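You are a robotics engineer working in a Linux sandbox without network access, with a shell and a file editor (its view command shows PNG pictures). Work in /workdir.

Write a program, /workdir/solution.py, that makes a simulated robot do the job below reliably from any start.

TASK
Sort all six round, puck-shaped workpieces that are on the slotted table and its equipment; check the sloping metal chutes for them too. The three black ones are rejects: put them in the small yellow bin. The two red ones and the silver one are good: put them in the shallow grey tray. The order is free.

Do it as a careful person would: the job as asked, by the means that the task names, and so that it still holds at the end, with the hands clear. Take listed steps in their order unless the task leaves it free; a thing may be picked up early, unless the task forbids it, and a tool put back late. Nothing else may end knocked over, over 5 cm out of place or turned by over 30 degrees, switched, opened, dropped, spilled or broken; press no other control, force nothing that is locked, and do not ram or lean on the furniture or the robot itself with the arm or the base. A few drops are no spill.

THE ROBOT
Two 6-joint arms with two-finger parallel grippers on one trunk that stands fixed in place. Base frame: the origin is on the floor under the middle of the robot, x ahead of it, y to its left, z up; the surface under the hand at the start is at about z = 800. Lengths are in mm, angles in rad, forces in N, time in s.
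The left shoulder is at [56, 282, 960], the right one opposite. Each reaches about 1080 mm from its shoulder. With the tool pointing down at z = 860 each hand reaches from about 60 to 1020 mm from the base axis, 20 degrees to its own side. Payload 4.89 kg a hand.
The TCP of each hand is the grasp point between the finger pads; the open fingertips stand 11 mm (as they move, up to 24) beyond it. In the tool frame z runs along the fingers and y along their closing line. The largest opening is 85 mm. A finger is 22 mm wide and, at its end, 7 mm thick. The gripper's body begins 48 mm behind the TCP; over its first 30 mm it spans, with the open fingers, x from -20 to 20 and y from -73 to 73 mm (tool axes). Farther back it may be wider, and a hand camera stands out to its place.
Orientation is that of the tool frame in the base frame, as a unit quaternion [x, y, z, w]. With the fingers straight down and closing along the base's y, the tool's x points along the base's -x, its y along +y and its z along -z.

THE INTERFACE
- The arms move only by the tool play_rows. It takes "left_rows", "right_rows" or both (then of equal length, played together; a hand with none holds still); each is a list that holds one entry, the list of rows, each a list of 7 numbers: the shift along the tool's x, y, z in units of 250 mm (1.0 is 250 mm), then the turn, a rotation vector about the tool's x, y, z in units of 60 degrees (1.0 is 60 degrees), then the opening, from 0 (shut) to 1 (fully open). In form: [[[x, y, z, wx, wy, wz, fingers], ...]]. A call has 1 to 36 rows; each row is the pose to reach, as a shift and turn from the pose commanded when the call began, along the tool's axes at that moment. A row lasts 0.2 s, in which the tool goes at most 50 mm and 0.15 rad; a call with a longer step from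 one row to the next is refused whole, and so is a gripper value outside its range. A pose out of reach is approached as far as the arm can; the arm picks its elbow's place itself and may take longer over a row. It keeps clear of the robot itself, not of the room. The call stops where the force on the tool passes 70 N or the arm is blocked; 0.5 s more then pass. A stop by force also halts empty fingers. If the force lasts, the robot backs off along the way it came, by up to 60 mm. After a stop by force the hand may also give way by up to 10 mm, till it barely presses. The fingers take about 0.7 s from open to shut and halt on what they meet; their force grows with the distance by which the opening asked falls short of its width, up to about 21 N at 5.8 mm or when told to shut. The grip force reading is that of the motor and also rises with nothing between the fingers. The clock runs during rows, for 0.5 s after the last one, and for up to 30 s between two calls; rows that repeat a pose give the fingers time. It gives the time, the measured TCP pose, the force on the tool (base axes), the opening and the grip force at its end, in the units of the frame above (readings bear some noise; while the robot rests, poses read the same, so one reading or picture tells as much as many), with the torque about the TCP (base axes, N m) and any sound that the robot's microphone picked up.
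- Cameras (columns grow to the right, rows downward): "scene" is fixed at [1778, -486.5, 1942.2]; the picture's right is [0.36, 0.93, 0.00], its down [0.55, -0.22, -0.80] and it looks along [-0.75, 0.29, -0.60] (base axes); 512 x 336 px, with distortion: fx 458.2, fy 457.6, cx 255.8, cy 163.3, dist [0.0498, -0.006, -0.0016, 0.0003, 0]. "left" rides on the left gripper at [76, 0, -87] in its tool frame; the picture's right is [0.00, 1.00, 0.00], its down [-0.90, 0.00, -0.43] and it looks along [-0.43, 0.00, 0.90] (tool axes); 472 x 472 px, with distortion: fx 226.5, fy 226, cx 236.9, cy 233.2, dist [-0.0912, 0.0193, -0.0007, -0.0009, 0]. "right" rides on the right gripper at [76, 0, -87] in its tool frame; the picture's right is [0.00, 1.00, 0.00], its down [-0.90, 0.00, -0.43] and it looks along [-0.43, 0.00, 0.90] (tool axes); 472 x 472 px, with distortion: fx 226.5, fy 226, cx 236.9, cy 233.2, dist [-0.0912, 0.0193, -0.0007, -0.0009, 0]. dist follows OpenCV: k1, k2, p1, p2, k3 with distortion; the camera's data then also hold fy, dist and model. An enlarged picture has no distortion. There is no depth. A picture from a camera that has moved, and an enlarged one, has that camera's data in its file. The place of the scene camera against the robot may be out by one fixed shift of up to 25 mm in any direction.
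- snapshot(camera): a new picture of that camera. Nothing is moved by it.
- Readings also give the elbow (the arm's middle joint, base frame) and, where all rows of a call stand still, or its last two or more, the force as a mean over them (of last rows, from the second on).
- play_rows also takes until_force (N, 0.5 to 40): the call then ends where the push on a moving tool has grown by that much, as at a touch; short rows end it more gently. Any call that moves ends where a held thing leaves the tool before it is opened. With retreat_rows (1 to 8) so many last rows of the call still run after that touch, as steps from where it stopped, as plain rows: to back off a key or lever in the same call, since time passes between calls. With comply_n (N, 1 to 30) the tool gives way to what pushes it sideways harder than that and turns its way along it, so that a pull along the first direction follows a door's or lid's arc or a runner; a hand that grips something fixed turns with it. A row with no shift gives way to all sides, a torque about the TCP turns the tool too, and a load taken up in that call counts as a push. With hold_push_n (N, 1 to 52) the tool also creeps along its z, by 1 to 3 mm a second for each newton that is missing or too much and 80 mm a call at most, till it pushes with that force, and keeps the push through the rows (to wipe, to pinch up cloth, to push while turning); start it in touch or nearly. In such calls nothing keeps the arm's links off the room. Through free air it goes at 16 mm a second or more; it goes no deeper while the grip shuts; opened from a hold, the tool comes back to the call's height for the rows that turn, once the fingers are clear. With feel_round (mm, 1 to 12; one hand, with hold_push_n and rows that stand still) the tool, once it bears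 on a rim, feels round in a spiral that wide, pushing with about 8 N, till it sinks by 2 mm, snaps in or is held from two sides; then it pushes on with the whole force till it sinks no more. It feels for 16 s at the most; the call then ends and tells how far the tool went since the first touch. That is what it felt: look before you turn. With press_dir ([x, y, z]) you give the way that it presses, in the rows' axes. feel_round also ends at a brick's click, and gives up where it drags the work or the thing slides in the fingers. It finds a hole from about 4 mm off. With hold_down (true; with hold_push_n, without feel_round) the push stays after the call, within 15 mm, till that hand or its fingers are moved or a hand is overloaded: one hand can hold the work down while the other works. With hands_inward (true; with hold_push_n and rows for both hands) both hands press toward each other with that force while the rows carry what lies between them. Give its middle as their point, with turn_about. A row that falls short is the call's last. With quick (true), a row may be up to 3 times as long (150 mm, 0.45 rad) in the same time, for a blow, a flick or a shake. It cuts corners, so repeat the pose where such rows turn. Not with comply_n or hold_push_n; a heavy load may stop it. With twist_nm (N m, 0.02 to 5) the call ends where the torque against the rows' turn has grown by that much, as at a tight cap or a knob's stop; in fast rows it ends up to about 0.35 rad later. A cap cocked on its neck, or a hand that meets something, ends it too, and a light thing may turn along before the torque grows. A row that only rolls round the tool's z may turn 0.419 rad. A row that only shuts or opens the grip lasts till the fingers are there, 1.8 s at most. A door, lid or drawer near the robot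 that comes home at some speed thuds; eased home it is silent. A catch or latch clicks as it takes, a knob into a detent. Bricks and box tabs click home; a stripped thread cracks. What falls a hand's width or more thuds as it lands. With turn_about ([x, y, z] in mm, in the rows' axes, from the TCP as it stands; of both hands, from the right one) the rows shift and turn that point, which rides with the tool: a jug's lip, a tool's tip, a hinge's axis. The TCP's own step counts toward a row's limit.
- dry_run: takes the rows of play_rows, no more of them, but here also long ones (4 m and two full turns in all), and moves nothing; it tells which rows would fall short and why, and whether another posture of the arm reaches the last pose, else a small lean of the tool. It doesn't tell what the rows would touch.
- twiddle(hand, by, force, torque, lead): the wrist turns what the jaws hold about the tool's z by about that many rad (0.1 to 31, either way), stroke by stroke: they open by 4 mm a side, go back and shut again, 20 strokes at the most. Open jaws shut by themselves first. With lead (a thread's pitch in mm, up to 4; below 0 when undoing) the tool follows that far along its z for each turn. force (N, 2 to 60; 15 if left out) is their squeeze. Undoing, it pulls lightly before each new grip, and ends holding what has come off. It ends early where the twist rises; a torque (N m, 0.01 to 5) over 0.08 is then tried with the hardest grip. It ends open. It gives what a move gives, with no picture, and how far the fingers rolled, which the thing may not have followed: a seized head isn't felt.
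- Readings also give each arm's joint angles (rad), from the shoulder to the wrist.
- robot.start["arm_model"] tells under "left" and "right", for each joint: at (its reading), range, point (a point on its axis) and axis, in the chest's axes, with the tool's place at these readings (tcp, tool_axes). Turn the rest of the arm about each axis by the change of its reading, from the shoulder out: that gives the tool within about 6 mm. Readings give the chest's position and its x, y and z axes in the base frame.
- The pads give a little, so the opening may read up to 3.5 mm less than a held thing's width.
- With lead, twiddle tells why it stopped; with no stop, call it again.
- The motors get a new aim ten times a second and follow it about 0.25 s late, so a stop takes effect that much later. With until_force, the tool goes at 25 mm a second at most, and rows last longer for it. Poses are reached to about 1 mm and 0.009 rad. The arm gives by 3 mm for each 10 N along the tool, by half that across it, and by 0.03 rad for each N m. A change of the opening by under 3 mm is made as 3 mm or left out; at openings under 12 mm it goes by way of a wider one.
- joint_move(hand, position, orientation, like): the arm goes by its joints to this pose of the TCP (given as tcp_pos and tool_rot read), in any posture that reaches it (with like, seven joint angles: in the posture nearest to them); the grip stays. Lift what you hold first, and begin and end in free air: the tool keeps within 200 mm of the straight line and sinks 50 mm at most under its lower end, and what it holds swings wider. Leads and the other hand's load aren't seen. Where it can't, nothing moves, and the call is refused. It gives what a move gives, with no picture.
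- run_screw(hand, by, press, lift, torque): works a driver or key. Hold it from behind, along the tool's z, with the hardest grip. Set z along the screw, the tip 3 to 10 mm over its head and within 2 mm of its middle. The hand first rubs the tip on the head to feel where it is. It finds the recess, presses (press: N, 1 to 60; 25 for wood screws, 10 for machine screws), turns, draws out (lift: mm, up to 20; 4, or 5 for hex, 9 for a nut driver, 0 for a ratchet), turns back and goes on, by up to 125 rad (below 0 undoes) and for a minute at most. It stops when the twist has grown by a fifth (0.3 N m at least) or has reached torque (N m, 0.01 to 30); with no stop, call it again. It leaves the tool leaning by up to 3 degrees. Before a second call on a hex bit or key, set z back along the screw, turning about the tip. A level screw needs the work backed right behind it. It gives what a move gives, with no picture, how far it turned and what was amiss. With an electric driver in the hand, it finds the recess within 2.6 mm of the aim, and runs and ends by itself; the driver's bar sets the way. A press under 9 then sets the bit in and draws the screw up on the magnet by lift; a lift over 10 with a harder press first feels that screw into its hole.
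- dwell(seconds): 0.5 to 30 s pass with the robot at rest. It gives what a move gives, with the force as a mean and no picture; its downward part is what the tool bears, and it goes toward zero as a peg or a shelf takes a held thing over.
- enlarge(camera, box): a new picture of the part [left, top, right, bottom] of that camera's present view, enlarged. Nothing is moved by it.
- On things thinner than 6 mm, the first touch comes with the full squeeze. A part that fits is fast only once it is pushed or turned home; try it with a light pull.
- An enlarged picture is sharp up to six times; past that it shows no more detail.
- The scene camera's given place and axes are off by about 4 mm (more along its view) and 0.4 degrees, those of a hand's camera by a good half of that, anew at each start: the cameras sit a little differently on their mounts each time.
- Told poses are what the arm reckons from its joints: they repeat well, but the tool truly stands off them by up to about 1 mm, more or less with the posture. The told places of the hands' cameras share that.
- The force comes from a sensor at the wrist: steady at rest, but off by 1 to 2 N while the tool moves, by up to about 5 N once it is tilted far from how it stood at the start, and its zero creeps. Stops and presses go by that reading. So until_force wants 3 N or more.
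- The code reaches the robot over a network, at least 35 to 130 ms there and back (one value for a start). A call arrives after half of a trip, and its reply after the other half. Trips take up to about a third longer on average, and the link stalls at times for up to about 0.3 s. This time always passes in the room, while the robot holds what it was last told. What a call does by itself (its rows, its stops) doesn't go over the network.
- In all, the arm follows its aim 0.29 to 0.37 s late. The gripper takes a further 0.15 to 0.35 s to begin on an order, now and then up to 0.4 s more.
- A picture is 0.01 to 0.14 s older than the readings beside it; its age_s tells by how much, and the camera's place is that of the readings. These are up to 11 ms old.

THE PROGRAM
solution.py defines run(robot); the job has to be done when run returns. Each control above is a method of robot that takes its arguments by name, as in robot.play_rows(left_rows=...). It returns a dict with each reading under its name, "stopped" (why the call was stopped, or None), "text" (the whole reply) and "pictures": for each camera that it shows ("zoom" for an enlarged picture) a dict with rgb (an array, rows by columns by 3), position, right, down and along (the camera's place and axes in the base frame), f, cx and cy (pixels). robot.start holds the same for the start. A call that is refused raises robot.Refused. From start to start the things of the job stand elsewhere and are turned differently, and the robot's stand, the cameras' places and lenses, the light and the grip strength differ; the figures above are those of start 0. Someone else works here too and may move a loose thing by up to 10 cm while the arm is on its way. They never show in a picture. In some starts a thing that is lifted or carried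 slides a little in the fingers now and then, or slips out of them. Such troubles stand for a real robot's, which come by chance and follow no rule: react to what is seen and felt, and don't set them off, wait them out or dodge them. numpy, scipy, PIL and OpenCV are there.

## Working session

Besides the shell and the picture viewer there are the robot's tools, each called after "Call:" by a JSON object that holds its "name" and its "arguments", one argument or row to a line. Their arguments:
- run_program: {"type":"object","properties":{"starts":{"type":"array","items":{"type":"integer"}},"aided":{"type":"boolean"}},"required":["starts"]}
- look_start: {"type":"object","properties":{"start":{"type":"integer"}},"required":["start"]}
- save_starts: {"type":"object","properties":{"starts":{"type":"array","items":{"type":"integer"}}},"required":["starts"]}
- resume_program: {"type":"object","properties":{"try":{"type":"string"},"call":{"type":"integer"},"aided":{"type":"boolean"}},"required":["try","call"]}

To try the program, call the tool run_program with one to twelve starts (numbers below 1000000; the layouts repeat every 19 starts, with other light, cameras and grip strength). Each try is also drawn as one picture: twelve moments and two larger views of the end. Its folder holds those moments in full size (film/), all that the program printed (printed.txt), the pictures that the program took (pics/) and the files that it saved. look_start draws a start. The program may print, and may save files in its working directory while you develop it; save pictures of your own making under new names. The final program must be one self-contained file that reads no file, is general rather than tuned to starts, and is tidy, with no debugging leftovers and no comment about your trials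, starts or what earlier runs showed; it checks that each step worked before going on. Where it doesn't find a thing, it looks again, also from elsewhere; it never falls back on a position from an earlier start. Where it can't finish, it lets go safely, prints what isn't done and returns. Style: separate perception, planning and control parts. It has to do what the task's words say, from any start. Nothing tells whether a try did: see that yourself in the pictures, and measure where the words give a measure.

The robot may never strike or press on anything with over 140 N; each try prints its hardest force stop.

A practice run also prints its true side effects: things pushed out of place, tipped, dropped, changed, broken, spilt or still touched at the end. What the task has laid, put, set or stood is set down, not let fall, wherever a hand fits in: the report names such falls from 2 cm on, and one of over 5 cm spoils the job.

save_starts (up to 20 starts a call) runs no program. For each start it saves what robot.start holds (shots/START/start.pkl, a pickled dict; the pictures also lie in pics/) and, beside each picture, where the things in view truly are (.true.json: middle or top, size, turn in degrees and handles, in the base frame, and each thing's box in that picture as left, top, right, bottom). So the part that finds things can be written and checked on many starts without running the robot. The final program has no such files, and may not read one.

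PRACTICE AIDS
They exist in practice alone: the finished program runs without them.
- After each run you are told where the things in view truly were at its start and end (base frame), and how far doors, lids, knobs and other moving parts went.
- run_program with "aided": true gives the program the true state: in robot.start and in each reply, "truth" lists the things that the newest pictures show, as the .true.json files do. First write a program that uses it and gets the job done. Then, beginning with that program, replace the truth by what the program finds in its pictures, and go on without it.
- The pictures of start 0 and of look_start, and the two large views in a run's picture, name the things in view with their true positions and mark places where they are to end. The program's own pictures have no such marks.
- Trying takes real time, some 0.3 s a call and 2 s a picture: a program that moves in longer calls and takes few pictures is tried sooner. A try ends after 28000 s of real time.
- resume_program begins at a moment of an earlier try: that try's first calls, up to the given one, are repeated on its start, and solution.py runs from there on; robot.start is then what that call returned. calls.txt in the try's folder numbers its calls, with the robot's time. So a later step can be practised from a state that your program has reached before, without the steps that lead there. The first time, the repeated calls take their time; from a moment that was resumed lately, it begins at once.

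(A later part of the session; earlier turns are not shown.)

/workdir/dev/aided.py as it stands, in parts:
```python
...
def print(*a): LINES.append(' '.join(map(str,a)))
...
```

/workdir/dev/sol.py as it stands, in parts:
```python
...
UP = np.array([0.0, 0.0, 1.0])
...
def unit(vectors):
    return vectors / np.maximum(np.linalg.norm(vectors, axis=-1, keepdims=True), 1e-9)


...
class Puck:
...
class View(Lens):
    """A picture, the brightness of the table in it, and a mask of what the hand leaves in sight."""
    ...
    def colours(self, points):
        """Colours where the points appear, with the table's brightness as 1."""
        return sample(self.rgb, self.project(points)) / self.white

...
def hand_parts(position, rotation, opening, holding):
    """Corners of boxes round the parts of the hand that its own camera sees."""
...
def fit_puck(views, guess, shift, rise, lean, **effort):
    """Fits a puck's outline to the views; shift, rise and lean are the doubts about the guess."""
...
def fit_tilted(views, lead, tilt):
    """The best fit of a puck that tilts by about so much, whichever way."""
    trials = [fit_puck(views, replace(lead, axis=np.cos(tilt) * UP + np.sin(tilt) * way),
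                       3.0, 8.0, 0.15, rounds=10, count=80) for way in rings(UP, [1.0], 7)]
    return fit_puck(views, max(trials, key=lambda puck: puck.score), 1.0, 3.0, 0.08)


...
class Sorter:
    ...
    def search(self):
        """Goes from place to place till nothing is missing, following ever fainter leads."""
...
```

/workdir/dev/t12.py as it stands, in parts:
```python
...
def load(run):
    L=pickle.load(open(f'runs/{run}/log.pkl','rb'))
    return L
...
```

View /workdir/dev/v1.png

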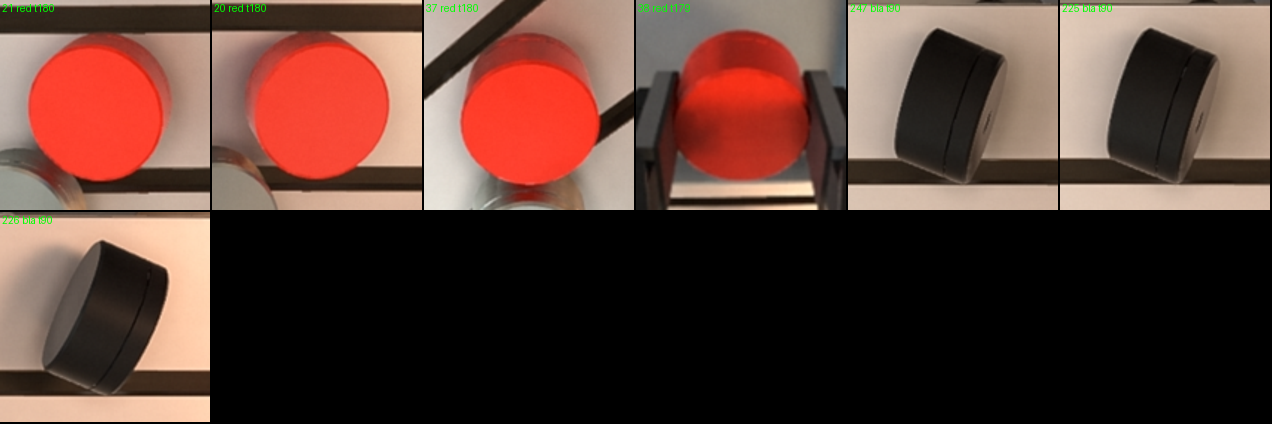

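```bash
cd /workdir && cat > dev/t23.py <<'E'
"""collect (views, fitted puck, truth tilt) cases from aided logs -> dev/cases.pkl"""
import pickle,sys,glob,re,numpy as np
sys.path.insert(0,'dev')
from sol import *
out=[]
for r in sys.argv[2:]:
    L=pickle.load(open(r+'/log.pkl','rb'))
    for line in open(r+'/lines.txt'):
        m=re.search(r'identify_pucks \[v(\d+), v(\d+)\] \[(.*?)\]',line); m2=re.search(r'sight_puck v(\d+) <\w+ \[(.*?)\].* = \[',line)
        if m: ids=[int(m[1]),int(m[2])]; c=np.array(eval(m[3]))
        elif m2 and L[int(m2[1])]['p'][2]<1000: ids=[int(m2[1])]; c=np.array(eval(m2[2]))
        else: continue
        for t in L[ids[-1]]['truth'] or []:
            if 'work' in t['name'] and np.linalg.norm(np.array(t['centre'][:2])-c[:2])<25:
                out.append(dict(run=r,ids=ids,ents=[{k:v for k,v in L[i].items() if k!='truth'} for i in ids],colour=t['name'].split()[0],c=np.array(t['centre'],float),tilt=t['tilt'],place=c))
pickle.dump(out,open(sys.argv[1],'wb')); print(len(out))
E
python3 dev/t23.py dev/cases.pkl runs/00[789]_* runs/01[0139]_* 
cat > dev/t24.py <<'E'
import pickle,sys,numpy as np
sys.path.insert(0,'dev')
from sol import *
def mk(e): return View(e['pic'],e['white'],hand_parts(e['p'],e['R'],e['w'],e['holding']))
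C=pickle.load(open('dev/cases.pkl','rb')); F=[]
for c in C:
    V=[mk(e) for e in c['ents']]
    p=Puck(c['colour'],c['c'],UP if c['tilt']!=30 else np.array([0,.5,.866]))
    if 50<c['tilt']<130: p=fit_tilted(V,p,np.pi/2)
    else: p=fit_puck(V,p,1.5,2.0 if len(V)>1 else 0,0.0)
    c['puck']=dict(colour=p.colour,centre=p.centre,axis=p.axis,score=p.score)
pickle.dump(C,open('dev/cases.pkl','wb'))
zs=np.arange(-12,12.1,.5); prof={}
for c in C:
    p=Puck(**c['puck'])
    if c['tilt'] not in (0,90) or (len(c['ents'])>1 and c['tilt']==0): continue
    for e in c['ents']:
        v=mk(e); s=v.eye-p.centre; tw=unit(s-(s@p.axis)*p.axis); ac=np.cross(p.axis,tw); a=np.linspace(-.6,.6,15)[:,None]
        pts=p.centre+20*(np.cos(a)*tw+np.sin(a)*ac)+zs[:,None,None]*p.axis
        I=np.log(v.colours(pts).mean(-1)+.05).mean(1); prof.setdefault((p.colour,c['tilt']),[]).append((I[:-4]+I[4:])/2-I[2:-2])
np.set_printoptions(linewidth=220)
print(zs[2:-2:2])
for k,v in prof.items(): print(k,len(v),(np.mean(v,0)*1000).astype(int)[::2])
E
python3 dev/t24.py
```

```text
Traceback (most recent call last):
  File "/workdir/dev/t23.py", line 7, in <module>
    L=pickle.load(open(r+'/log.pkl','rb'))
                  ~~~~^^^^^^^^^^^^^^^^^^^
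FileNotFoundError: [Errno 2] No such file or directory: 'runs/008_start0/log.pkl'
Traceback (most recent call last):
  File "/workdir/dev/t24.py", line 5, in <module>
    C=pickle.load(open('dev/cases.pkl','rb')); F=[]
                  ~~~~^^^^^^^^^^^^^^^^^^^^^^
FileNotFoundError: [Errno 2] No such file or directory: 'dev/cases.pkl'
```

```bash
cd /workdir; ls; ls dev; ls runs | tail -30; wc -l solution.py dev/part*.py; cp solution.py dev/solution_v1_clean.py
```

```text
dev
pics
runs
shots
solution.py
start0
aided.py
base.py
build.sh
cal.pkl
ds.py
exp1.py
feat.pkl
list.py
m0.png
m1.png
mont.py
old.pkl
p_cand.py
p_hand.py
p_view.py
part1.py
part2.py
part3.py
part4.py
part5.py
s1.py
s2.py
s3.py
s4.py
show.py
showl.py
showp.py
sol.py
sol_v13.py
t1.py
t10.py
t11.py
t12.py
t13.py
t14.py
t15.py
t16.py
t17.py
t18.py
t19.py
t2.py
t20.py
t21.py
t22.py
t23.py
t24.py
t3.py
t4.py
t5.py
t6.py
t7.py
t8.py
t9.py
tail.py
tri.py
util.py
v1.png
v2.png
009_start5
010_start8
011_start13
011_start24
011_start37
011_start6
012_start37
013_start28
013_start56
014_start34
014_start35
014_start50
015_start22
015_start26
015_start36
015_start48
015_start59
016_start59
017_start43
017_start55
019_start22
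019_start59
020_start1009
020_start1010
020_start1011
020_start1013
020_start1015
020_start1016
020_start1020
020_start1021
  1205 solution.py
   307 dev/part1.py
   191 dev/part2.py
   103 dev/part3.py
   183 dev/part4.py
   421 dev/part5.py
  2410 total
```

```bash
cd /workdir; cat dev/part1.py dev/part2.py
```

```text
"""Sorts six workpieces: black ones into the yellow bin, red and silver ones into the grey tray.

Lengths are in mm and angles in rad, in the robot's base frame.
"""
import heapq
import math
from collections import Counter
from dataclasses import dataclass, field, replace

import cv2
import numpy as np
from scipy import ndimage
from scipy.spatial.transform import Rotation

# ======================================================================================
# The things of the job, and the hand
# ======================================================================================

UP = np.array([0.0, 0.0, 1.0])
TABLE_Z = 800.0
WORK_AREA = np.array([[170.0, -450.0], [1010.0, 750.0]])

PUCK_RADIUS = 20.0
PUCK_HEIGHT = {"black": 22.0, "red": 25.0, "silver": 25.0}
PUCK_COUNT = {"black": 3, "red": 2, "silver": 1}
SLOPING = 0.25                  # a puck that tilts less than this counts as upright
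LYING = 0.7                     # and one that tilts more than this as lying on its side

FULL_OPENING = 85.0
FINGER_WIDTH = 22.0
FINGER_THICKNESS = 12.0


def unit(vectors):
    return vectors / np.maximum(np.linalg.norm(vectors, axis=-1, keepdims=True), 1e-9)


def heading(angles):
    return np.stack([np.cos(angles), np.sin(angles)], -1)


def half_turn(angles):
    """Angles of undirected lines, brought between -pi/2 and pi/2."""
    return (angles + np.pi / 2) % np.pi - np.pi / 2


def at_height(points, z):
    points = np.asarray(points, float)[..., :2]
    return np.concatenate([points, (z + np.zeros(points.shape[:-1]))[..., None]], -1)


def lattice(*ticks):
    return np.stack(np.meshgrid(*ticks, indexing="ij"), -1).astype(float)


def cross_axes(axis):
    first = unit(np.cross(axis, [0.6, 0.48, 0.64]))
    return np.array([first, np.cross(axis, first)])


def rings(axis, radii, count=16):
    """Points on circles round the origin, square to an axis."""
    circle = heading(np.linspace(0, 2 * np.pi, count, endpoint=False)) @ cross_axes(axis)
    return np.concatenate([radius * circle for radius in radii])


def tip_length(opening):
    """How far the fingertips stand beyond the TCP at an opening."""
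    return float(np.interp(opening, [0, 20, 40, 60, 85], [24.0, 23.4, 21.2, 17.7, 11.0]))


@dataclass(eq=False)
class Puck:
    colour: str
    centre: np.ndarray
    axis: np.ndarray
    score: float = 0.0
    failures: int = 0
    barred_yaws: list = field(default_factory=list)     # at which the hand did not get to it
    barred_arms: list = field(default_factory=list)     # that fell short of it or of its goal

    @property
    def height(self):
        return PUCK_HEIGHT[self.colour]

    @property
    def top(self):
        return self.centre + self.axis * self.height / 2

    @property
    def tilt(self):
        return float(np.arccos(min(1.0, abs(self.axis[2]))))

    @property
    def foot_z(self):
        return (self.centre[2] - self.height / 2 * np.cos(self.tilt)
                - PUCK_RADIUS * np.sin(self.tilt))

    def distance(self, points):
        """How far points are from the puck, seen from above."""
        reach = PUCK_RADIUS + (3.0 if self.tilt > SLOPING else 0.0)
        return np.linalg.norm(np.asarray(points)[..., :2] - self.centre[:2], axis=-1) - reach

    def overlaps(self, other):
        return np.linalg.norm(self.centre[:2] - other.centre[:2]) < 1.2 * PUCK_RADIUS


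@dataclass(eq=False)
class Container:
    name: str
    colours: tuple              # of the pucks that belong in it
    yellow: bool
    half_size: tuple
    rim_z: float
    floor_z: float
    berths: tuple               # the best order of filling: place along and across, finger line
    pose: np.ndarray = None     # x, y and yaw, once it has been found
    checked: bool = False       # whether it has been looked at closely since it was last used

    @property
    def axes(self):
        return heading(self.pose[2] + np.array([0.0, np.pi / 2]))

    def to_local(self, points):
        return (np.asarray(points)[..., :2] - self.pose[:2]) @ self.axes.T

    def to_base(self, local):
        return self.pose[:2] + np.asarray(local) @ self.axes

    def inset(self, points):
        """How far points are inside the outline; negative outside."""
        return (self.half_size - np.abs(self.to_local(points))).min(-1)

    def holds(self, puck):
        return (self.pose is not None and self.inset(puck.centre) > 10
                and puck.foot_z < self.floor_z + 12)


CONTAINERS = (
    Container("yellow bin", ("black",), True, (60.0, 55.0), TABLE_Z + 40, TABLE_Z + 4,
              ((-14, -24, 0.0), (-14, 24, 0.0), (28, 0, np.pi / 2))),
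    Container("grey tray", ("red", "silver"), False, (110.0, 80.0), TABLE_Z + 22, TABLE_Z + 3,
              ((-64, 0, 0.0), (0, 0, 0.0), (64, 0, 0.0))),
)


# ======================================================================================
# Perception: cameras and edges
# ======================================================================================

class Lens:
    """The camera model that comes with a picture."""

    def __init__(self, picture):
        self.eye = np.array(picture["position"], float)
        self.axes = unit(np.array([picture["right"], picture["down"], picture["along"]], float))
        self.focal = np.array([picture["f"], picture.get("fy", picture["f"])])
        self.middle = np.array([picture["cx"], picture["cy"]])
        self.distortion = list(picture.get("dist", [0.0] * 5))

    def project(self, points):
        local = (np.asarray(points, float) - self.eye) @ self.axes.T
        depth = np.maximum(local[..., 2], 1.0)
        x, y = local[..., 0] / depth, local[..., 1] / depth
        k1, k2, p1, p2, k3 = self.distortion
        r2 = np.minimum(x * x + y * y, 4.0)
        gain = 1 + r2 * (k1 + r2 * (k2 + r2 * k3))
        bent = np.stack([x * gain + 2 * p1 * x * y + p2 * (r2 + 2 * x * x),
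                         y * gain + p1 * (r2 + 2 * y * y) + 2 * p2 * x * y], -1)
        return np.clip(self.middle + self.focal * bent, -2e4, 2e4)

    def pixels_per_mm(self, point):
        return self.focal[0] / max((np.asarray(point) - self.eye) @ self.axes[2], 20.0)


class View(Lens):
    """A picture, the brightness of the table in it, and a mask of what the hand leaves in sight."""

    def __init__(self, picture, white=1.0, hand_parts=()):
        super().__init__(picture)
        self.rgb = np.asarray(picture["rgb"], np.float32)
        self.white = white
        self.clear = np.ones(self.rgb.shape[:2], np.float32)
        for corners in hand_parts:
            outline = cv2.convexHull(np.round(self.project(corners)).astype(np.int32))
            cv2.fillConvexPoly(self.clear, outline, 0.0)
        self._edge_fields = {0: edge_directions(self.rgb) * self.clear[..., None]}

    def sees(self, points):
        return sample(self.clear, self.project(points)) > 0.99

    def colours(self, points):
        """Colours where the points appear, with the table's brightness as 1."""
        return sample(self.rgb, self.project(points)) / self.white

    def edge_field(self, near, blur_mm):
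        """Edge directions as doubled-angle vectors, blurred by so much at the given point."""
        blur = round(2 * blur_mm * self.pixels_per_mm(near)) / 2
        if blur not in self._edge_fields:
            self._edge_fields[blur] = cv2.GaussianBlur(self._edge_fields[0], (0, 0), blur)
        return self._edge_fields[blur]

    def edginess(self, points, blur_mm=0.0):
        """How much of an edge, of any direction, there is where the points appear."""
        edges = self.edge_field(points.reshape(-1, 3).mean(0), blur_mm)
        return np.linalg.norm(sample(edges, self.project(points)), axis=-1)

    def edge_support(self, points, tangents, blur_mm=0.0):
        """How well edges run along the tangents where the points appear, from -1 to 1."""
        pixels = self.project(points)
        along = unit(self.project(points + tangents) - pixels)
        edges = sample(self.edge_field(points.reshape(-1, 3).mean(0), blur_mm), pixels)
        return (edges[..., 0] * (along[..., 1] ** 2 - along[..., 0] ** 2)
                - edges[..., 1] * 2 * along[..., 0] * along[..., 1])


def sample(image, pixels):
    """Values of an image at any array of pixels; zero outside it."""
    flat = pixels.reshape(-1, 2).astype(np.float32)
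    padded = np.pad(flat, ((0, -len(flat) % 256), (0, 0))).reshape(-1, 256, 2)
    values = cv2.remap(image, padded, None, cv2.INTER_LINEAR).reshape((-1,) + image.shape[2:])
    return values[:len(flat)].reshape(pixels.shape[:-1] + image.shape[2:])


def edge_directions(rgb):
    """Thinned edges, weighed against the picture's own grain rather than by contrast."""
    smooth = cv2.GaussianBlur(np.log(rgb + 60.0), (0, 0), 1.0)
    gx = cv2.Sobel(smooth, cv2.CV_32F, 1, 0) / 8
    gy = cv2.Sobel(smooth, cv2.CV_32F, 0, 1) / 8
    power = (gx * gx + gy * gy).mean(2)
    grain = max(0.006 ** 2, 12 * float(np.percentile(power, 30)))
    ridge = power / (cv2.dilate(power, np.ones((3, 3), np.uint8)) + 1e-12)
    doubled = np.stack([(gx * gx - gy * gy).mean(2), (2 * gx * gy).mean(2)], -1)
    return doubled * (ridge / (power + grain))[..., None]


def ramp(values, low, high):
    return np.clip((values - low) / (high - low), 0.0, 1.0)


def redness(colours):
    return ramp((colours[..., 0] - colours[..., 1:].max(-1)) / (colours.sum(-1) + 0.15), 0.12, 0.28)


def yellowness(colours):
    return ramp((colours[..., :2].min(-1) - colours[..., 2]) / (colours.sum(-1) + 0.15), 0.12, 0.22)


def darkness(colours):
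    return ramp(colours.max(-1), 0.48, 0.28)


def maximise(score, start, spread, rounds=14, count=240):
    """Cross-entropy search; score(poses, blur_mm) sharpens as the search narrows."""
    rng = np.random.default_rng(0)
    mean, cover = np.array(start, float), np.diag(np.square(spread))
    for blur_mm in np.r_[np.geomspace(2.0, 0.4, rounds - 4), np.zeros(4)]:
        poses = rng.multivariate_normal(mean, cover, count, method="eigh")
        poses[0] = mean
        best = poses[np.argsort(-score(poses, blur_mm))[:count // 10]]
        cover = 0.7 * (best - mean).T @ (best - mean) / len(best) + 0.3 * cover
        mean = best.mean(0)
    return mean, float(score(mean[None], 0.0)[0])


def best_peaks(score, grid, usable, count):
    """The best local maxima of score(points) over the usable points of a lattice."""
    if not usable.any():
        return []
    values = np.full(usable.shape, -np.inf)
    batches = np.array_split(grid[usable], usable.sum() // 2000 + 1)
    values[usable] = np.concatenate([score(batch) for batch in batches])
    peaks = usable & (values == ndimage.maximum_filter(values, 5))
    return grid[peaks][np.argsort(-values[peaks])[:count]]


def hand_parts(position, rotation, opening, holding):
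    """Corners of boxes round the parts of the hand that its own camera sees."""
    tip, gap = tip_length(opening), opening / 2
    boxes = [lattice([-22, 22], [-75, 75], [-70, -44])]
    for side in (1, -1):
        boxes.append(lattice([-13, 13], [side * (gap - 2), side * (gap + 14)], [tip - 42, tip + 2]))
        boxes.append(lattice([-20, 20], [side * (gap - 14), side * (gap + 30)], [-50, tip - 38]))
    if holding:
        boxes.append(lattice([-23, 23], [-21, 21], [0, tip + 15]))
    return [position + box.reshape(-1, 3) @ rotation.T for box in boxes]


def mount_error(view, position, rotation, opening):
    """By how much the camera's told place is off, in tool axes, judged by the finger pads."""
    tip, points, tangents = tip_length(opening), [], []
    for side in (1, -1):
        for x, y in ((-11.0, opening / 2), (11.0, opening / 2 + 1.2)):
            points += [[x, side * y, z] for z in np.linspace(tip - 32, tip - 4, 10)]
            tangents += [[0.0, 0.0, 1.0]] * 10
        points += [[x, side * opening / 2, tip] for x in np.linspace(-8, 8, 10)]
        tangents += [[1.0, 0.0, 0.0]] * 10

    def support(shifts, blur_mm):
        pads = position + (np.array(points) + shifts[:, None]) @ rotation.T
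        return view.edge_support(pads, np.array(tangents) @ rotation.T, blur_mm).mean(1)

    shift, score = maximise(support, np.zeros(3), [2.5, 2.0, 3.5])
    bevel = np.array([0.6, 0.0, -1.0])
    return shift - bevel if score > 0.35 else np.zeros(3)


# ======================================================================================
# Perception: pucks
# ======================================================================================

def puck_outline(centres, axes, colour, eye, count):
    """Points, tangents and weights along the visible edges of pucks in many trial poses."""
    half, radius = PUCK_HEIGHT[colour] / 2 - 0.7, PUCK_RADIUS - 0.3     # midway on the chamfer
    wall_weight = 0.4                                                   # the wall mirrors things
    centres, axes = centres[:, None], axes[:, None]
    sight = eye - centres
    rise = (sight * axes).sum(-1, keepdims=True)
    toward = unit(sight - rise * axes + [1e-3, 1e-3, 0.0])
    across = np.cross(axes, toward)
    reach = np.maximum((sight * toward).sum(-1, keepdims=True), 1e-3)
    angles = np.linspace(0, 2 * np.pi, count, endpoint=False)[:, None]
    radial = np.cos(angles) * toward + np.sin(angles) * across
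    tangent = np.cos(angles) * across - np.sin(angles) * toward
    wall_seen = (reach * np.cos(angles) > PUCK_RADIUS)[..., 0]
    cosine = np.minimum(PUCK_RADIUS / reach, 1.0)
    levels = np.linspace(-0.85, 0.85, count // 6)[:, None]
    wall_length = np.linalg.norm(np.cross(unit(sight), axes), axis=-1) * (cosine[..., 0] < 1)
    flank_weight = np.square(wall_length).repeat(len(levels), 1)
    parts = []
    for side in (1, -1):
        face_seen = (side * rise > half)[..., 0]
        weight = np.where(face_seen, 1.0, wall_weight * wall_seen)
        parts.append((centres + side * half * axes + radius * radial, tangent, weight))
        flank = cosine * toward + side * np.sqrt(1 - cosine ** 2) * across
        line = centres + PUCK_RADIUS * flank + levels * half * axes
        parts.append((line, np.broadcast_to(axes, line.shape), flank_weight))
    return [np.concatenate(part, 1) for part in zip(*parts)]


def outline_score(views, centres, axes, colour, blur_mm=0.0, count=48):
    """How well the pictures' edges bear out pucks in many trial poses."""
    total = 0.0
    for view in views:
        points, tangents, weights = puck_outline(centres, axes, colour, view.eye, count)
        total += (view.edge_support(points, tangents, blur_mm) * weights).sum(1) / weights.sum(1)
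    return total / len(views)


def flank_score(view, puck):
    """The support for a puck's two straight flanks alone."""
    pose = puck.centre[None], puck.axis[None]
    points, tangents, _ = puck_outline(*pose, puck.colour, view.eye, 48)
    return view.edge_support(points, tangents)[np.abs(tangents @ puck.axis) > 0.9].mean()


def contrast(views, centres):
    """How far faces stand out as red or black against what is round them, from 0 to 1."""
    face = centres[:, None] + rings(UP, [9, 14], 10) + 11 * UP
    around = centres[:, None] + rings(UP, [33])
    total = 0.0
    for view in views:
        inside, outside = view.colours(face), view.colours(around)
        red, dark = (tint(inside).mean(1) - tint(outside).mean(1) for tint in (redness, darkness))
        total += np.maximum(np.maximum(red, dark), 0)
    return total / len(views)


def surface_score(views, centres):
    """Rewards a plain face round a dimple, and one that stands out."""
    face = centres[:, None] + rings(UP, [9, 14], 10) + 11 * UP
    dimple = centres[:, None] + rings(UP, [2, 4], 5) + 11 * UP
    marks = [0.6 * np.minimum(view.edginess(dimple).mean(1), 0.25)
             - 0.8 * view.edginess(face).mean(1) for view in views]
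    return np.mean(marks, 0) + 0.3 * contrast(views, centres)


def fit_puck(views, guess, shift, rise, lean, **effort):
    """Fits a puck's outline to the views; shift, rise and lean are the doubts about the guess."""
    sight = unit(np.mean([view.eye for view in views], 0) - guess.centre)
    moves = np.array([[1.0, 0.0, 0.0], [0.0, 1.0, 0.0], sight / max(sight[2], 0.3)])
    leans = cross_axes(guess.axis)

    def placed(poses):
        return guess.centre + poses[:, :3] @ moves, unit(guess.axis + poses[:, 3:] @ leans)

    def support(poses, blur_mm):
        return outline_score(views, *placed(poses), guess.colour, blur_mm)

    pose, score = maximise(support, np.zeros(5), [shift, shift, rise, lean, lean], **effort)
    (centre,), (axis,) = placed(pose[None])
    puck = replace(guess, centre=centre, axis=axis if axis[2] >= 0 else -axis, score=score)
    if puck.tilt > LYING:       # any two slots of the table would pass for its faces
        puck.score = min(score, np.mean([flank_score(view, puck) for view in views]))
    return puck


def puck_colour(views, puck):
    """Silver mirrors its surroundings and may look dark, but its central dimple always glints."""
    spot = puck.top if puck.tilt < LYING else puck.centre + 0.8 * PUCK_RADIUS * UP
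    colours = [view.colours(spot + rings(UP, range(1, 9), 24)) for view in views]
    if np.mean([redness(seen) for seen in colours]) > 0.5:
        return "red"
    shade, glint = np.max([np.percentile(seen.max(-1), [50, 97]) for seen in colours], 0)
    return "silver" if shade > 0.3 and glint > 0.57 else "black"


def distinct(pucks):
    """The pucks in order of their scores, without those that overlap a better one."""
    kept = []
    for puck in sorted(pucks, key=lambda puck: -puck.score):
        if not any(puck.overlaps(other) for other in kept):
            kept.append(puck)
    return kept


def in_line(view, lead, puck):
    """Whether a lead is at the same place in a view as a puck, whatever their heights."""
    apart = np.linalg.norm(view.project(lead.centre) - view.project(puck.centre))
    return apart < 1.2 * PUCK_RADIUS * view.pixels_per_mm(puck.centre)


def puck_leads(views, area, heights, count):
    """Rough fits at the places in an area that look most like a puck, the best first."""
    def likeness(centres):
        axes = np.broadcast_to(UP, centres.shape)
        outline = outline_score(views, centres, axes, "silver", 2.0, 24)
        return outline + surface_score(views, centres)

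    grid = lattice(*(np.arange(low, high, 4.0) for low, high in np.transpose(area)), heights)
    usable = np.all([view.sees(grid + corner) for view in views
                     for corner in 11 * UP + rings(UP, [15], 4)], 0)
    leads = []
    for centre in best_peaks(likeness, grid, usable, count):
        lead = Puck("silver", centre, UP)
        lead.colour = puck_colour(views, lead)
        lead = fit_puck(views, lead, 2.5, 5.0, 0.0, rounds=9, count=60)
        lead.score += surface_score(views, lead.centre[None])[0]
        leads.append(lead)
    return distinct(leads)


def fit_tilted(views, lead, tilt):
    """The best fit of a puck that tilts by about so much, whichever way."""
    trials = [fit_puck(views, replace(lead, axis=np.cos(tilt) * UP + np.sin(tilt) * way),
                       3.0, 8.0, 0.15, rounds=10, count=80) for way in rings(UP, [1.0], 7)]
    return fit_puck(views, max(trials, key=lambda puck: puck.score), 1.0, 3.0, 0.08)


def measure_puck(views, lead):
    """Fits a lead as an upright puck and, unless that is clearly right, on a slope and lying."""
    upright = fit_puck(views, lead, 2.0, 5.0, 0.0)
    fits = [fit_tilted(views, lead, tilt) for tilt, doubtful in ((0.5, 0.66), (np.pi / 2, 0.5))
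            if upright.score < doubtful]
    better = [puck for puck in fits if puck.tilt > SLOPING and puck.score > upright.score + 0.04
              and is_puck(views, puck)]
    return max(better, key=lambda puck: puck.score, default=upright)


def has_plain_face(views, puck):
    """Unlike a pallet's pocket, a puck shows no circles between its dimple and its edge."""
    spokes = rings(puck.axis, range(8, 17), 24).reshape(-1, 24, 3)
    points, tangents = puck.top + spokes, unit(np.cross(puck.axis, spokes))
    return np.mean([view.edge_support(points, tangents).mean(1).max() for view in views]) < 0.25


def is_puck(views, puck, least_score=0.41):
    """Whether a fit has a puck's outline, colour and face, at a height where one can rest."""
    if puck.score < least_score or puck_colour(views, puck) != puck.colour:
        return False
    if puck.tilt > LYING:
        on_table = abs(puck.centre[2] - PUCK_RADIUS - TABLE_Z) < 10
        return on_table and contrast(views, puck.centre[None])[0] > 0.55
    return -7 < puck.foot_z - TABLE_Z < 130 and has_plain_face(views, puck)


def identify_pucks(views, near):
    """The pucks round a point that two close views agree on."""
    area = near[:2] + np.array([[-48.0], [49.0]])
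    leads = puck_leads(views, area, TABLE_Z + np.arange(12.0, 85.0, 12.0), 4)
    pucks = []
    for lead in [lead for lead in leads[:3] if lead.score > 0.25]:
        puck = measure_puck(views, lead)
        if puck_colour(views, puck) != puck.colour:
            puck = fit_puck(views, replace(puck, colour=puck_colour(views, puck)), 1.0, 2.0, 0.0)
        if is_puck(views, puck):
            pucks.append(puck)
    return distinct(pucks)


def sight_puck(view, puck):
    """A known puck's present centre in one close view; None if it is no longer there."""
    shifts = np.arange(-8.0, 9.0)
    centres = puck.centre + lattice(shifts, shifts, [-2.5, 0.0, 2.5]).reshape(-1, 3)
    axes = np.broadcast_to(puck.axis, centres.shape)
    best = centres[np.argmax(outline_score([view], centres, axes, puck.colour, 0.6))]
    seen = fit_puck([view], replace(puck, centre=best), 1.0, 0.0, 0.0, rounds=8, count=80)
    return at_height(seen.centre, puck.centre[2]) if is_puck([view], seen, 0.33) else None
```

```bash
cd /workdir; cat dev/part3.py dev/part4.py
```

```text
# ======================================================================================
# Perception: containers and the open table
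# ======================================================================================

def posed(poses, local, z):
    """Points given in a container's axes, for many trial poses of it."""
    along, across = heading(poses[:, 2:]), heading(poses[:, 2:] + np.pi / 2)
    return at_height(poses[:, None, :2] + local[:, :1] * along + local[:, 1:] * across, z)


def rim_support(view, container, poses, blur_mm=0.0, count=24):
    """Edge support along the outer and inner rim for many trial poses, and what is in sight."""
    run = np.linspace(-0.85, 0.85, count)
    outline = np.concatenate([np.c_[run, np.full(count, side)] for side in (1, -1)])
    outline = np.r_[outline, outline[:, ::-1]]
    local = outline * (container.half_size - np.resize([0.0, 2.5], len(outline))[:, None])
    points = posed(poses, local, container.rim_z)
    tangents = posed(poses, local + np.repeat(np.eye(2), 2 * count, 0), container.rim_z) - points
    return view.edge_support(points, tangents, blur_mm), view.sees(points)


def floor_score(view, container, poses):
    """How far the inside is yellow, or else plain and without the table's slots."""
    local = lattice([-0.7, -0.35, 0.0, 0.35, 0.7], np.linspace(-0.7, 0.7, 7)).reshape(-1, 2)
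    points = posed(poses, local * container.half_size, container.floor_z + 10)
    yellow = yellowness(view.colours(points))
    fitting = yellow if container.yellow else 1 - yellow - 3 * view.edginess(points, 3.0)
    return (view.sees(points) * fitting).mean(1)


def fit_container(view, container, pose):
    """The pose near a rough one that fits the rim best."""
    def support(poses, blur_mm):
        return rim_support(view, container, poses, 1.5 * blur_mm)[0].mean(1)

    return maximise(support, pose, [3.5, 3.5, 0.05], rounds=12, count=160)[0]


def is_container(view, container, pose):
    """Whether a view shows all four walls and the floor of a container at a pose."""
    sides = rim_support(view, container, pose[None])[0].reshape(4, -1).mean(1)
    floor = floor_score(view, container, pose[None])[0]
    return sides.mean() > 0.42 and sides.min() > 0.2 and floor > 0.3


def find_container(view, container):
    """The pose of a container that is in view as a whole, or None."""
    def likeness(poses, blur_mm=4.0, count=8):
        edges, _ = rim_support(view, container, poses, blur_mm, count)
        return edges.mean(1) + 0.3 * floor_score(view, container, poses)

    ticks = [np.arange(low, high, 10.0) for low, high in WORK_AREA.T]
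    grid = lattice(*ticks, np.radians(np.arange(-90, 90, 9)))
    middles = at_height(grid[:, :, :1], container.floor_z)
    usable = np.broadcast_to(view.sees(middles), grid.shape[:-1])
    poses = [fit_container(view, container, rough + [0.0, 0.0, turn])
             for rough in best_peaks(likeness, grid, usable, 3) for turn in (0, np.pi / 2)]
    best = max(poses, key=lambda pose: likeness(pose[None], 0.0, 24)[0], default=None)
    return best if poses and is_container(view, container, best) else None


def container_in_place(view, container):
    """Whether all walls of the container that are in sight stand where they are expected."""
    shifts = np.linspace(-3.0, 3.0, 7)
    poses = container.pose + lattice(shifts, shifts, [0.0]).reshape(-1, 3)
    edges, seen = (values.reshape(len(poses), 4, -1).sum(-1)
                   for values in rim_support(view, container, poses))
    return bool(np.all((seen.min(0) < 8) | np.any(edges > 0.3 * seen, 0)))


class TableMap:
    """Where the bare slotted table has been seen, as against equipment and what is unknown."""

    STEP = 2.0

    def __init__(self):
        ticks = [np.arange(low, high, self.STEP) for low, high in WORK_AREA.T]
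        self.points = at_height(lattice(*ticks), TABLE_Z)
        self.bare = np.zeros(self.points.shape[:2], np.uint8)
        self._room = np.zeros(self.bare.shape)

    def add(self, view):
        """The table shows as bright strips between its slots; wider blanks are something else."""
        value = view.colours(self.points).max(-1) * view.sees(self.points)
        strips = (value > 0.45) & (value > 0.72 * cv2.dilate(value, self._square(18)))
        strips = cv2.morphologyEx(strips.astype(np.uint8), cv2.MORPH_OPEN, self._square(26))
        strips -= cv2.morphologyEx(strips, cv2.MORPH_OPEN, self._square(58))
        self.bare |= cv2.morphologyEx(strips, cv2.MORPH_CLOSE, self._square(26))
        wide = cv2.morphologyEx(self.bare, cv2.MORPH_OPEN, self._square(62))
        wide = np.pad(wide[1:-1, 1:-1], 1)
        distance = ndimage.distance_transform_edt
        self._room = self.STEP * (distance(wide) - distance(1 - wide))

    def room(self, points):
        """How far points are inside the bare table; negative outside it."""
        cells = np.round((np.asarray(points)[..., :2] - WORK_AREA[0]) / self.STEP).astype(int)
        cells = np.clip(cells, 0, np.array(self.bare.shape) - 1)
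        return self._room[cells[..., 0], cells[..., 1]]

    def _square(self, size):
        return np.ones((int(size / self.STEP),) * 2, np.uint8)


# ======================================================================================
# Planning
# ======================================================================================

GRASP_OPENING = 54.0
RELEASE_OPENING = 47.0
MAX_YAW = np.radians(88)        # keeps the wrist from winding up
CARRY_Z = TABLE_Z + 52          # a carried puck's underside: clear of things, yet never high up
SAG = 27.0                      # room for a puck that slides down in the fingers
HAND_LENGTH = 242.0             # from the wrist to the TCP
MIN_SPAN = 260.0                # nearer to its base than this, a low wrist meets the robot's body
SHOULDER_Z = 960.0
ARM_BASES = {"left": (60.0, 420.0), "right": (60.0, -420.0)}
OTHER_SHOULDERS = {"left": (149.0, -314.0), "right": (141.0, 308.0)}    # of the parked arm


def tool_rotation(yaw, axis=UP):
    """Fingers pointing down along an axis; at yaw 0 they close along the base's y."""
    hinge = np.cross(UP, axis)
    lean = Rotation.from_rotvec(unit(hinge) * np.arcsin(np.linalg.norm(hinge)))
    return (lean * Rotation.from_euler("z", yaw)).as_matrix() @ np.diag([-1.0, 1.0, -1.0])


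@dataclass
class Grasp:
    yaw: float
    axis: np.ndarray            # the way from which the hand comes
    stand_off: float            # from the puck's centre to the TCP
    hang: float                 # from the TCP to the held puck's underside

    @property
    def rotation(self):
        return tool_rotation(self.yaw, self.axis)

    def position(self, puck, above=0.0):
        return puck.centre + (self.stand_off + above) * self.axis


def span(side, places):
    return np.linalg.norm(np.asarray(places)[..., :2] - ARM_BASES[side], axis=-1)


def within_reach(side, places, axis=UP):
    """Places for a hand along an axis, shifted so that the arm is neither stretched nor folded."""
    links, wrist_ahead, wrist_aside = 805.0, 100.0, 133.0
    wrists = places + HAND_LENGTH * axis - at_height(ARM_BASES[side], SHOULDER_Z)
    reach = np.hypot(np.sqrt(links ** 2 - wrists[..., 2] ** 2) + wrist_ahead, wrist_aside)
    spans = np.linalg.norm(wrists[..., :2], axis=-1)
    excess = spans - np.clip(spans, MIN_SPAN, reach)
    return places - excess[..., None] * unit(at_height(wrists, 0.0))


def eased_axis(side, centre, axis):
    """The way from which to come to a puck, leant a little if that brings the wrist into reach."""
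    stand_off = 55.0
    place = centre + stand_off * axis
    shift = np.clip(within_reach(side, place, axis) - place, -60.0, 60.0)
    return unit(axis + shift / (stand_off + HAND_LENGTH))


def strain(side, places):
    """By how much places are too far out for an arm, too close in, or near the other shoulder."""
    own = span(side, places)
    other = np.linalg.norm(np.asarray(places)[..., :2] - OTHER_SHOULDERS[side], axis=-1)
    return np.abs(own - np.clip(own, MIN_SPAN, 870.0)) + np.maximum(260.0 - other, 0.0)


def plan_side(places, barred=()):
    """Which arm reaches some places best; it is the first of them that counts most."""
    def cost(side):
        strains = strain(side, places)
        return (0.1 * span(side, places).max() + strains.max() + 0.5 * strains[0]
                + 150 * barred.count(side))

    places = [place[:2] for place in places]
    return min(ARM_BASES, key=cost)


def finger_points(centres, lines, opening):
    """Points round the two fingertips, seen from above, for fingers closing along given lines."""
    inner, outer = opening / 2, opening / 2 + FINGER_THICKNESS
    local = lattice([-outer, -inner, inner, outer], np.array([-0.5, 0, 0.5]) * FINGER_WIDTH)
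    along, across = local.reshape(-1, 2).T[..., None]
    lines = lines[..., None]
    return centres[..., None, :2] + along * heading(lines) + across * heading(lines + np.pi / 2)


def clearance(points, origin, pucks, containers):
    """How far points are from pucks and from walls, which they face from the side of origin."""
    gaps = [np.full(points.shape[:-1], 1e3)] + [puck.distance(points) for puck in pucks]
    for container in containers:
        inset = container.inset(points)
        gaps.append(inset - 3.0 if container.inset(origin) > 0 else -inset)
    return np.min(gaps, 0)


def plan_grasp(side, puck, others, containers, table):
    """The grasp that leaves the fingers most room. On a slope, rails flank the puck."""
    yaws = np.linspace(-MAX_YAW, MAX_YAW, 45)
    lines = yaws + np.pi / 2
    centre = puck.centre[:2]
    fingers = finger_points(centre, lines, GRASP_OPENING)
    gap = clearance(fingers, centre, others, containers).min(-1)
    room = np.min([table.room(centre + reach * heading(lines)) for reach in (45, -45)], 0)
    camera_room = table.room(centre - 76 * heading(yaws))
    cost = (4 * np.maximum(3 - gap, 0) - np.minimum(gap, 25) - 0.3 * np.minimum(room, 0)
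            - 0.02 * camera_room + 3 * np.abs(yaws))
    for barred in puck.barred_yaws:
        cost += 80 * ramp(np.abs(half_turn(yaws - barred)), 1.0, 0.0)
    off_slope = np.abs(half_turn(lines - np.arctan2(puck.axis[1], puck.axis[0])))
    tip = tip_length(2 * PUCK_RADIUS)
    if puck.tilt > LYING:
        cost += 400 * np.minimum(off_slope, np.pi / 2 - off_slope + 0.05)
        axis, stand_off, depth = UP, tip - 8, puck.centre[2] - puck.foot_z
    else:
        cost += 50 * off_slope * (puck.tilt > SLOPING)
        axis, stand_off, depth = puck.axis, tip + 8 - puck.height / 2, puck.height / 2
    axis = eased_axis(side, puck.centre, axis)
    return Grasp(yaws[np.argmin(cost)], axis, stand_off, stand_off + depth)


def plan_berth(side, container, contents):
    """Where to set a puck down in a container, and at which yaw, clear of walls and pucks."""
    ticks = [np.arange(20 - half, half - 19, 2.0) for half in container.half_size]
    local = lattice(*ticks, np.radians(np.arange(0, 180, 15))).reshape(-1, 3)
    spots, lines = container.to_base(local[:, :2]), local[:, 2] + container.pose[2]
    fingers = finger_points(spots, lines, RELEASE_OPENING)
    gap = np.minimum(clearance(fingers, container.pose, contents, [container]).min(-1),
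                     clearance(spots, container.pose, contents, [container]) - PUCK_RADIUS)
    detour = np.min([np.linalg.norm(local[:, :2] - berth[:2], axis=1) + 10 * rank
                     + 40 * np.abs(half_turn(local[:, 2] - berth[2]))
                     for rank, berth in enumerate(container.berths)], 0)
    cramp = np.maximum(MIN_SPAN - span(side, spots), 0.0)
    best = np.argmin(0.01 * detour + 0.5 * cramp - np.minimum(gap, 6.0))
    return spots[best], np.clip(half_turn(lines[best] - np.pi / 2), -MAX_YAW, MAX_YAW)


def plan_rest(near, pucks, containers, table):
    """A spot of bare table that both arms reach, well away from containers that may have moved."""
    spots = table.points[::5, ::5, :2].reshape(-1, 2)
    room = np.min([table.room(spots)] + [puck.distance(spots) for puck in pucks]
                  + [-container.inset(spots) - 90 for container in containers], 0)
    cost = np.linalg.norm(spots - near[:2], axis=1) - 30 * np.minimum(room, 55)
    return spots[np.argmin(cost + 30 * sum(strain(side, spots) for side in ARM_BASES))]


def plan_route(side, start, goal, pucks, containers, table):
    """A way that keeps over bare table, where nothing is hit and a slipping puck lands well."""
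    spots = table.points[::5, ::5, :2]
    room = np.min([table.room(spots)] + [puck.distance(spots) for puck in pucks]
                  + [-box.inset(spots) for box in containers if box.inset(goal) < 0], 0)
    cost = 1 + 6 * ramp(room, 70, 0) ** 2 + 12 * ramp(room, 0, -30)
    for container in containers:
        if container.inset(goal) > 0:
            cost[container.inset(spots) > -10] = 1.0
    cost += 0.4 * strain(side, spots)
    first, last = (np.unravel_index(np.argmin(np.linalg.norm(spots - end[:2], axis=-1)), cost.shape)
                   for end in (start, goal))
    came_from, queue = {}, [(0.0, first, first)]
    while last not in came_from:
        spent, cell, parent = heapq.heappop(queue)
        if cell in came_from:
            continue
        came_from[cell] = parent
        for row in range(max(cell[0] - 1, 0), min(cell[0] + 2, cost.shape[0])):
            for column in range(max(cell[1] - 1, 0), min(cell[1] + 2, cost.shape[1])):
                if (row, column) not in came_from:
                    step = cost[row, column] * math.dist((row, column), cell)
                    heapq.heappush(queue, (spent + step, (row, column), cell))
    cells = [last]
    while cells[-1] != first:
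        cells.append(came_from[cells[-1]])
    route = np.array([start[:2]] + [spots[cell] for cell in cells[-2:0:-1]] + [goal[:2]])
    route[1:-1] = ndimage.uniform_filter1d(route, 5, axis=0, mode="nearest")[1:-1]
    return route


def plan_heights(route, containers):
    """How high a carried puck's underside is along a route: higher where it crosses a rim."""
    raises = [(box.rim_z + SAG - CARRY_Z) * ramp(box.inset(route), -110, -60) for box in containers]
    return CARRY_Z + np.max(raises + [np.zeros(len(route))], 0)
```

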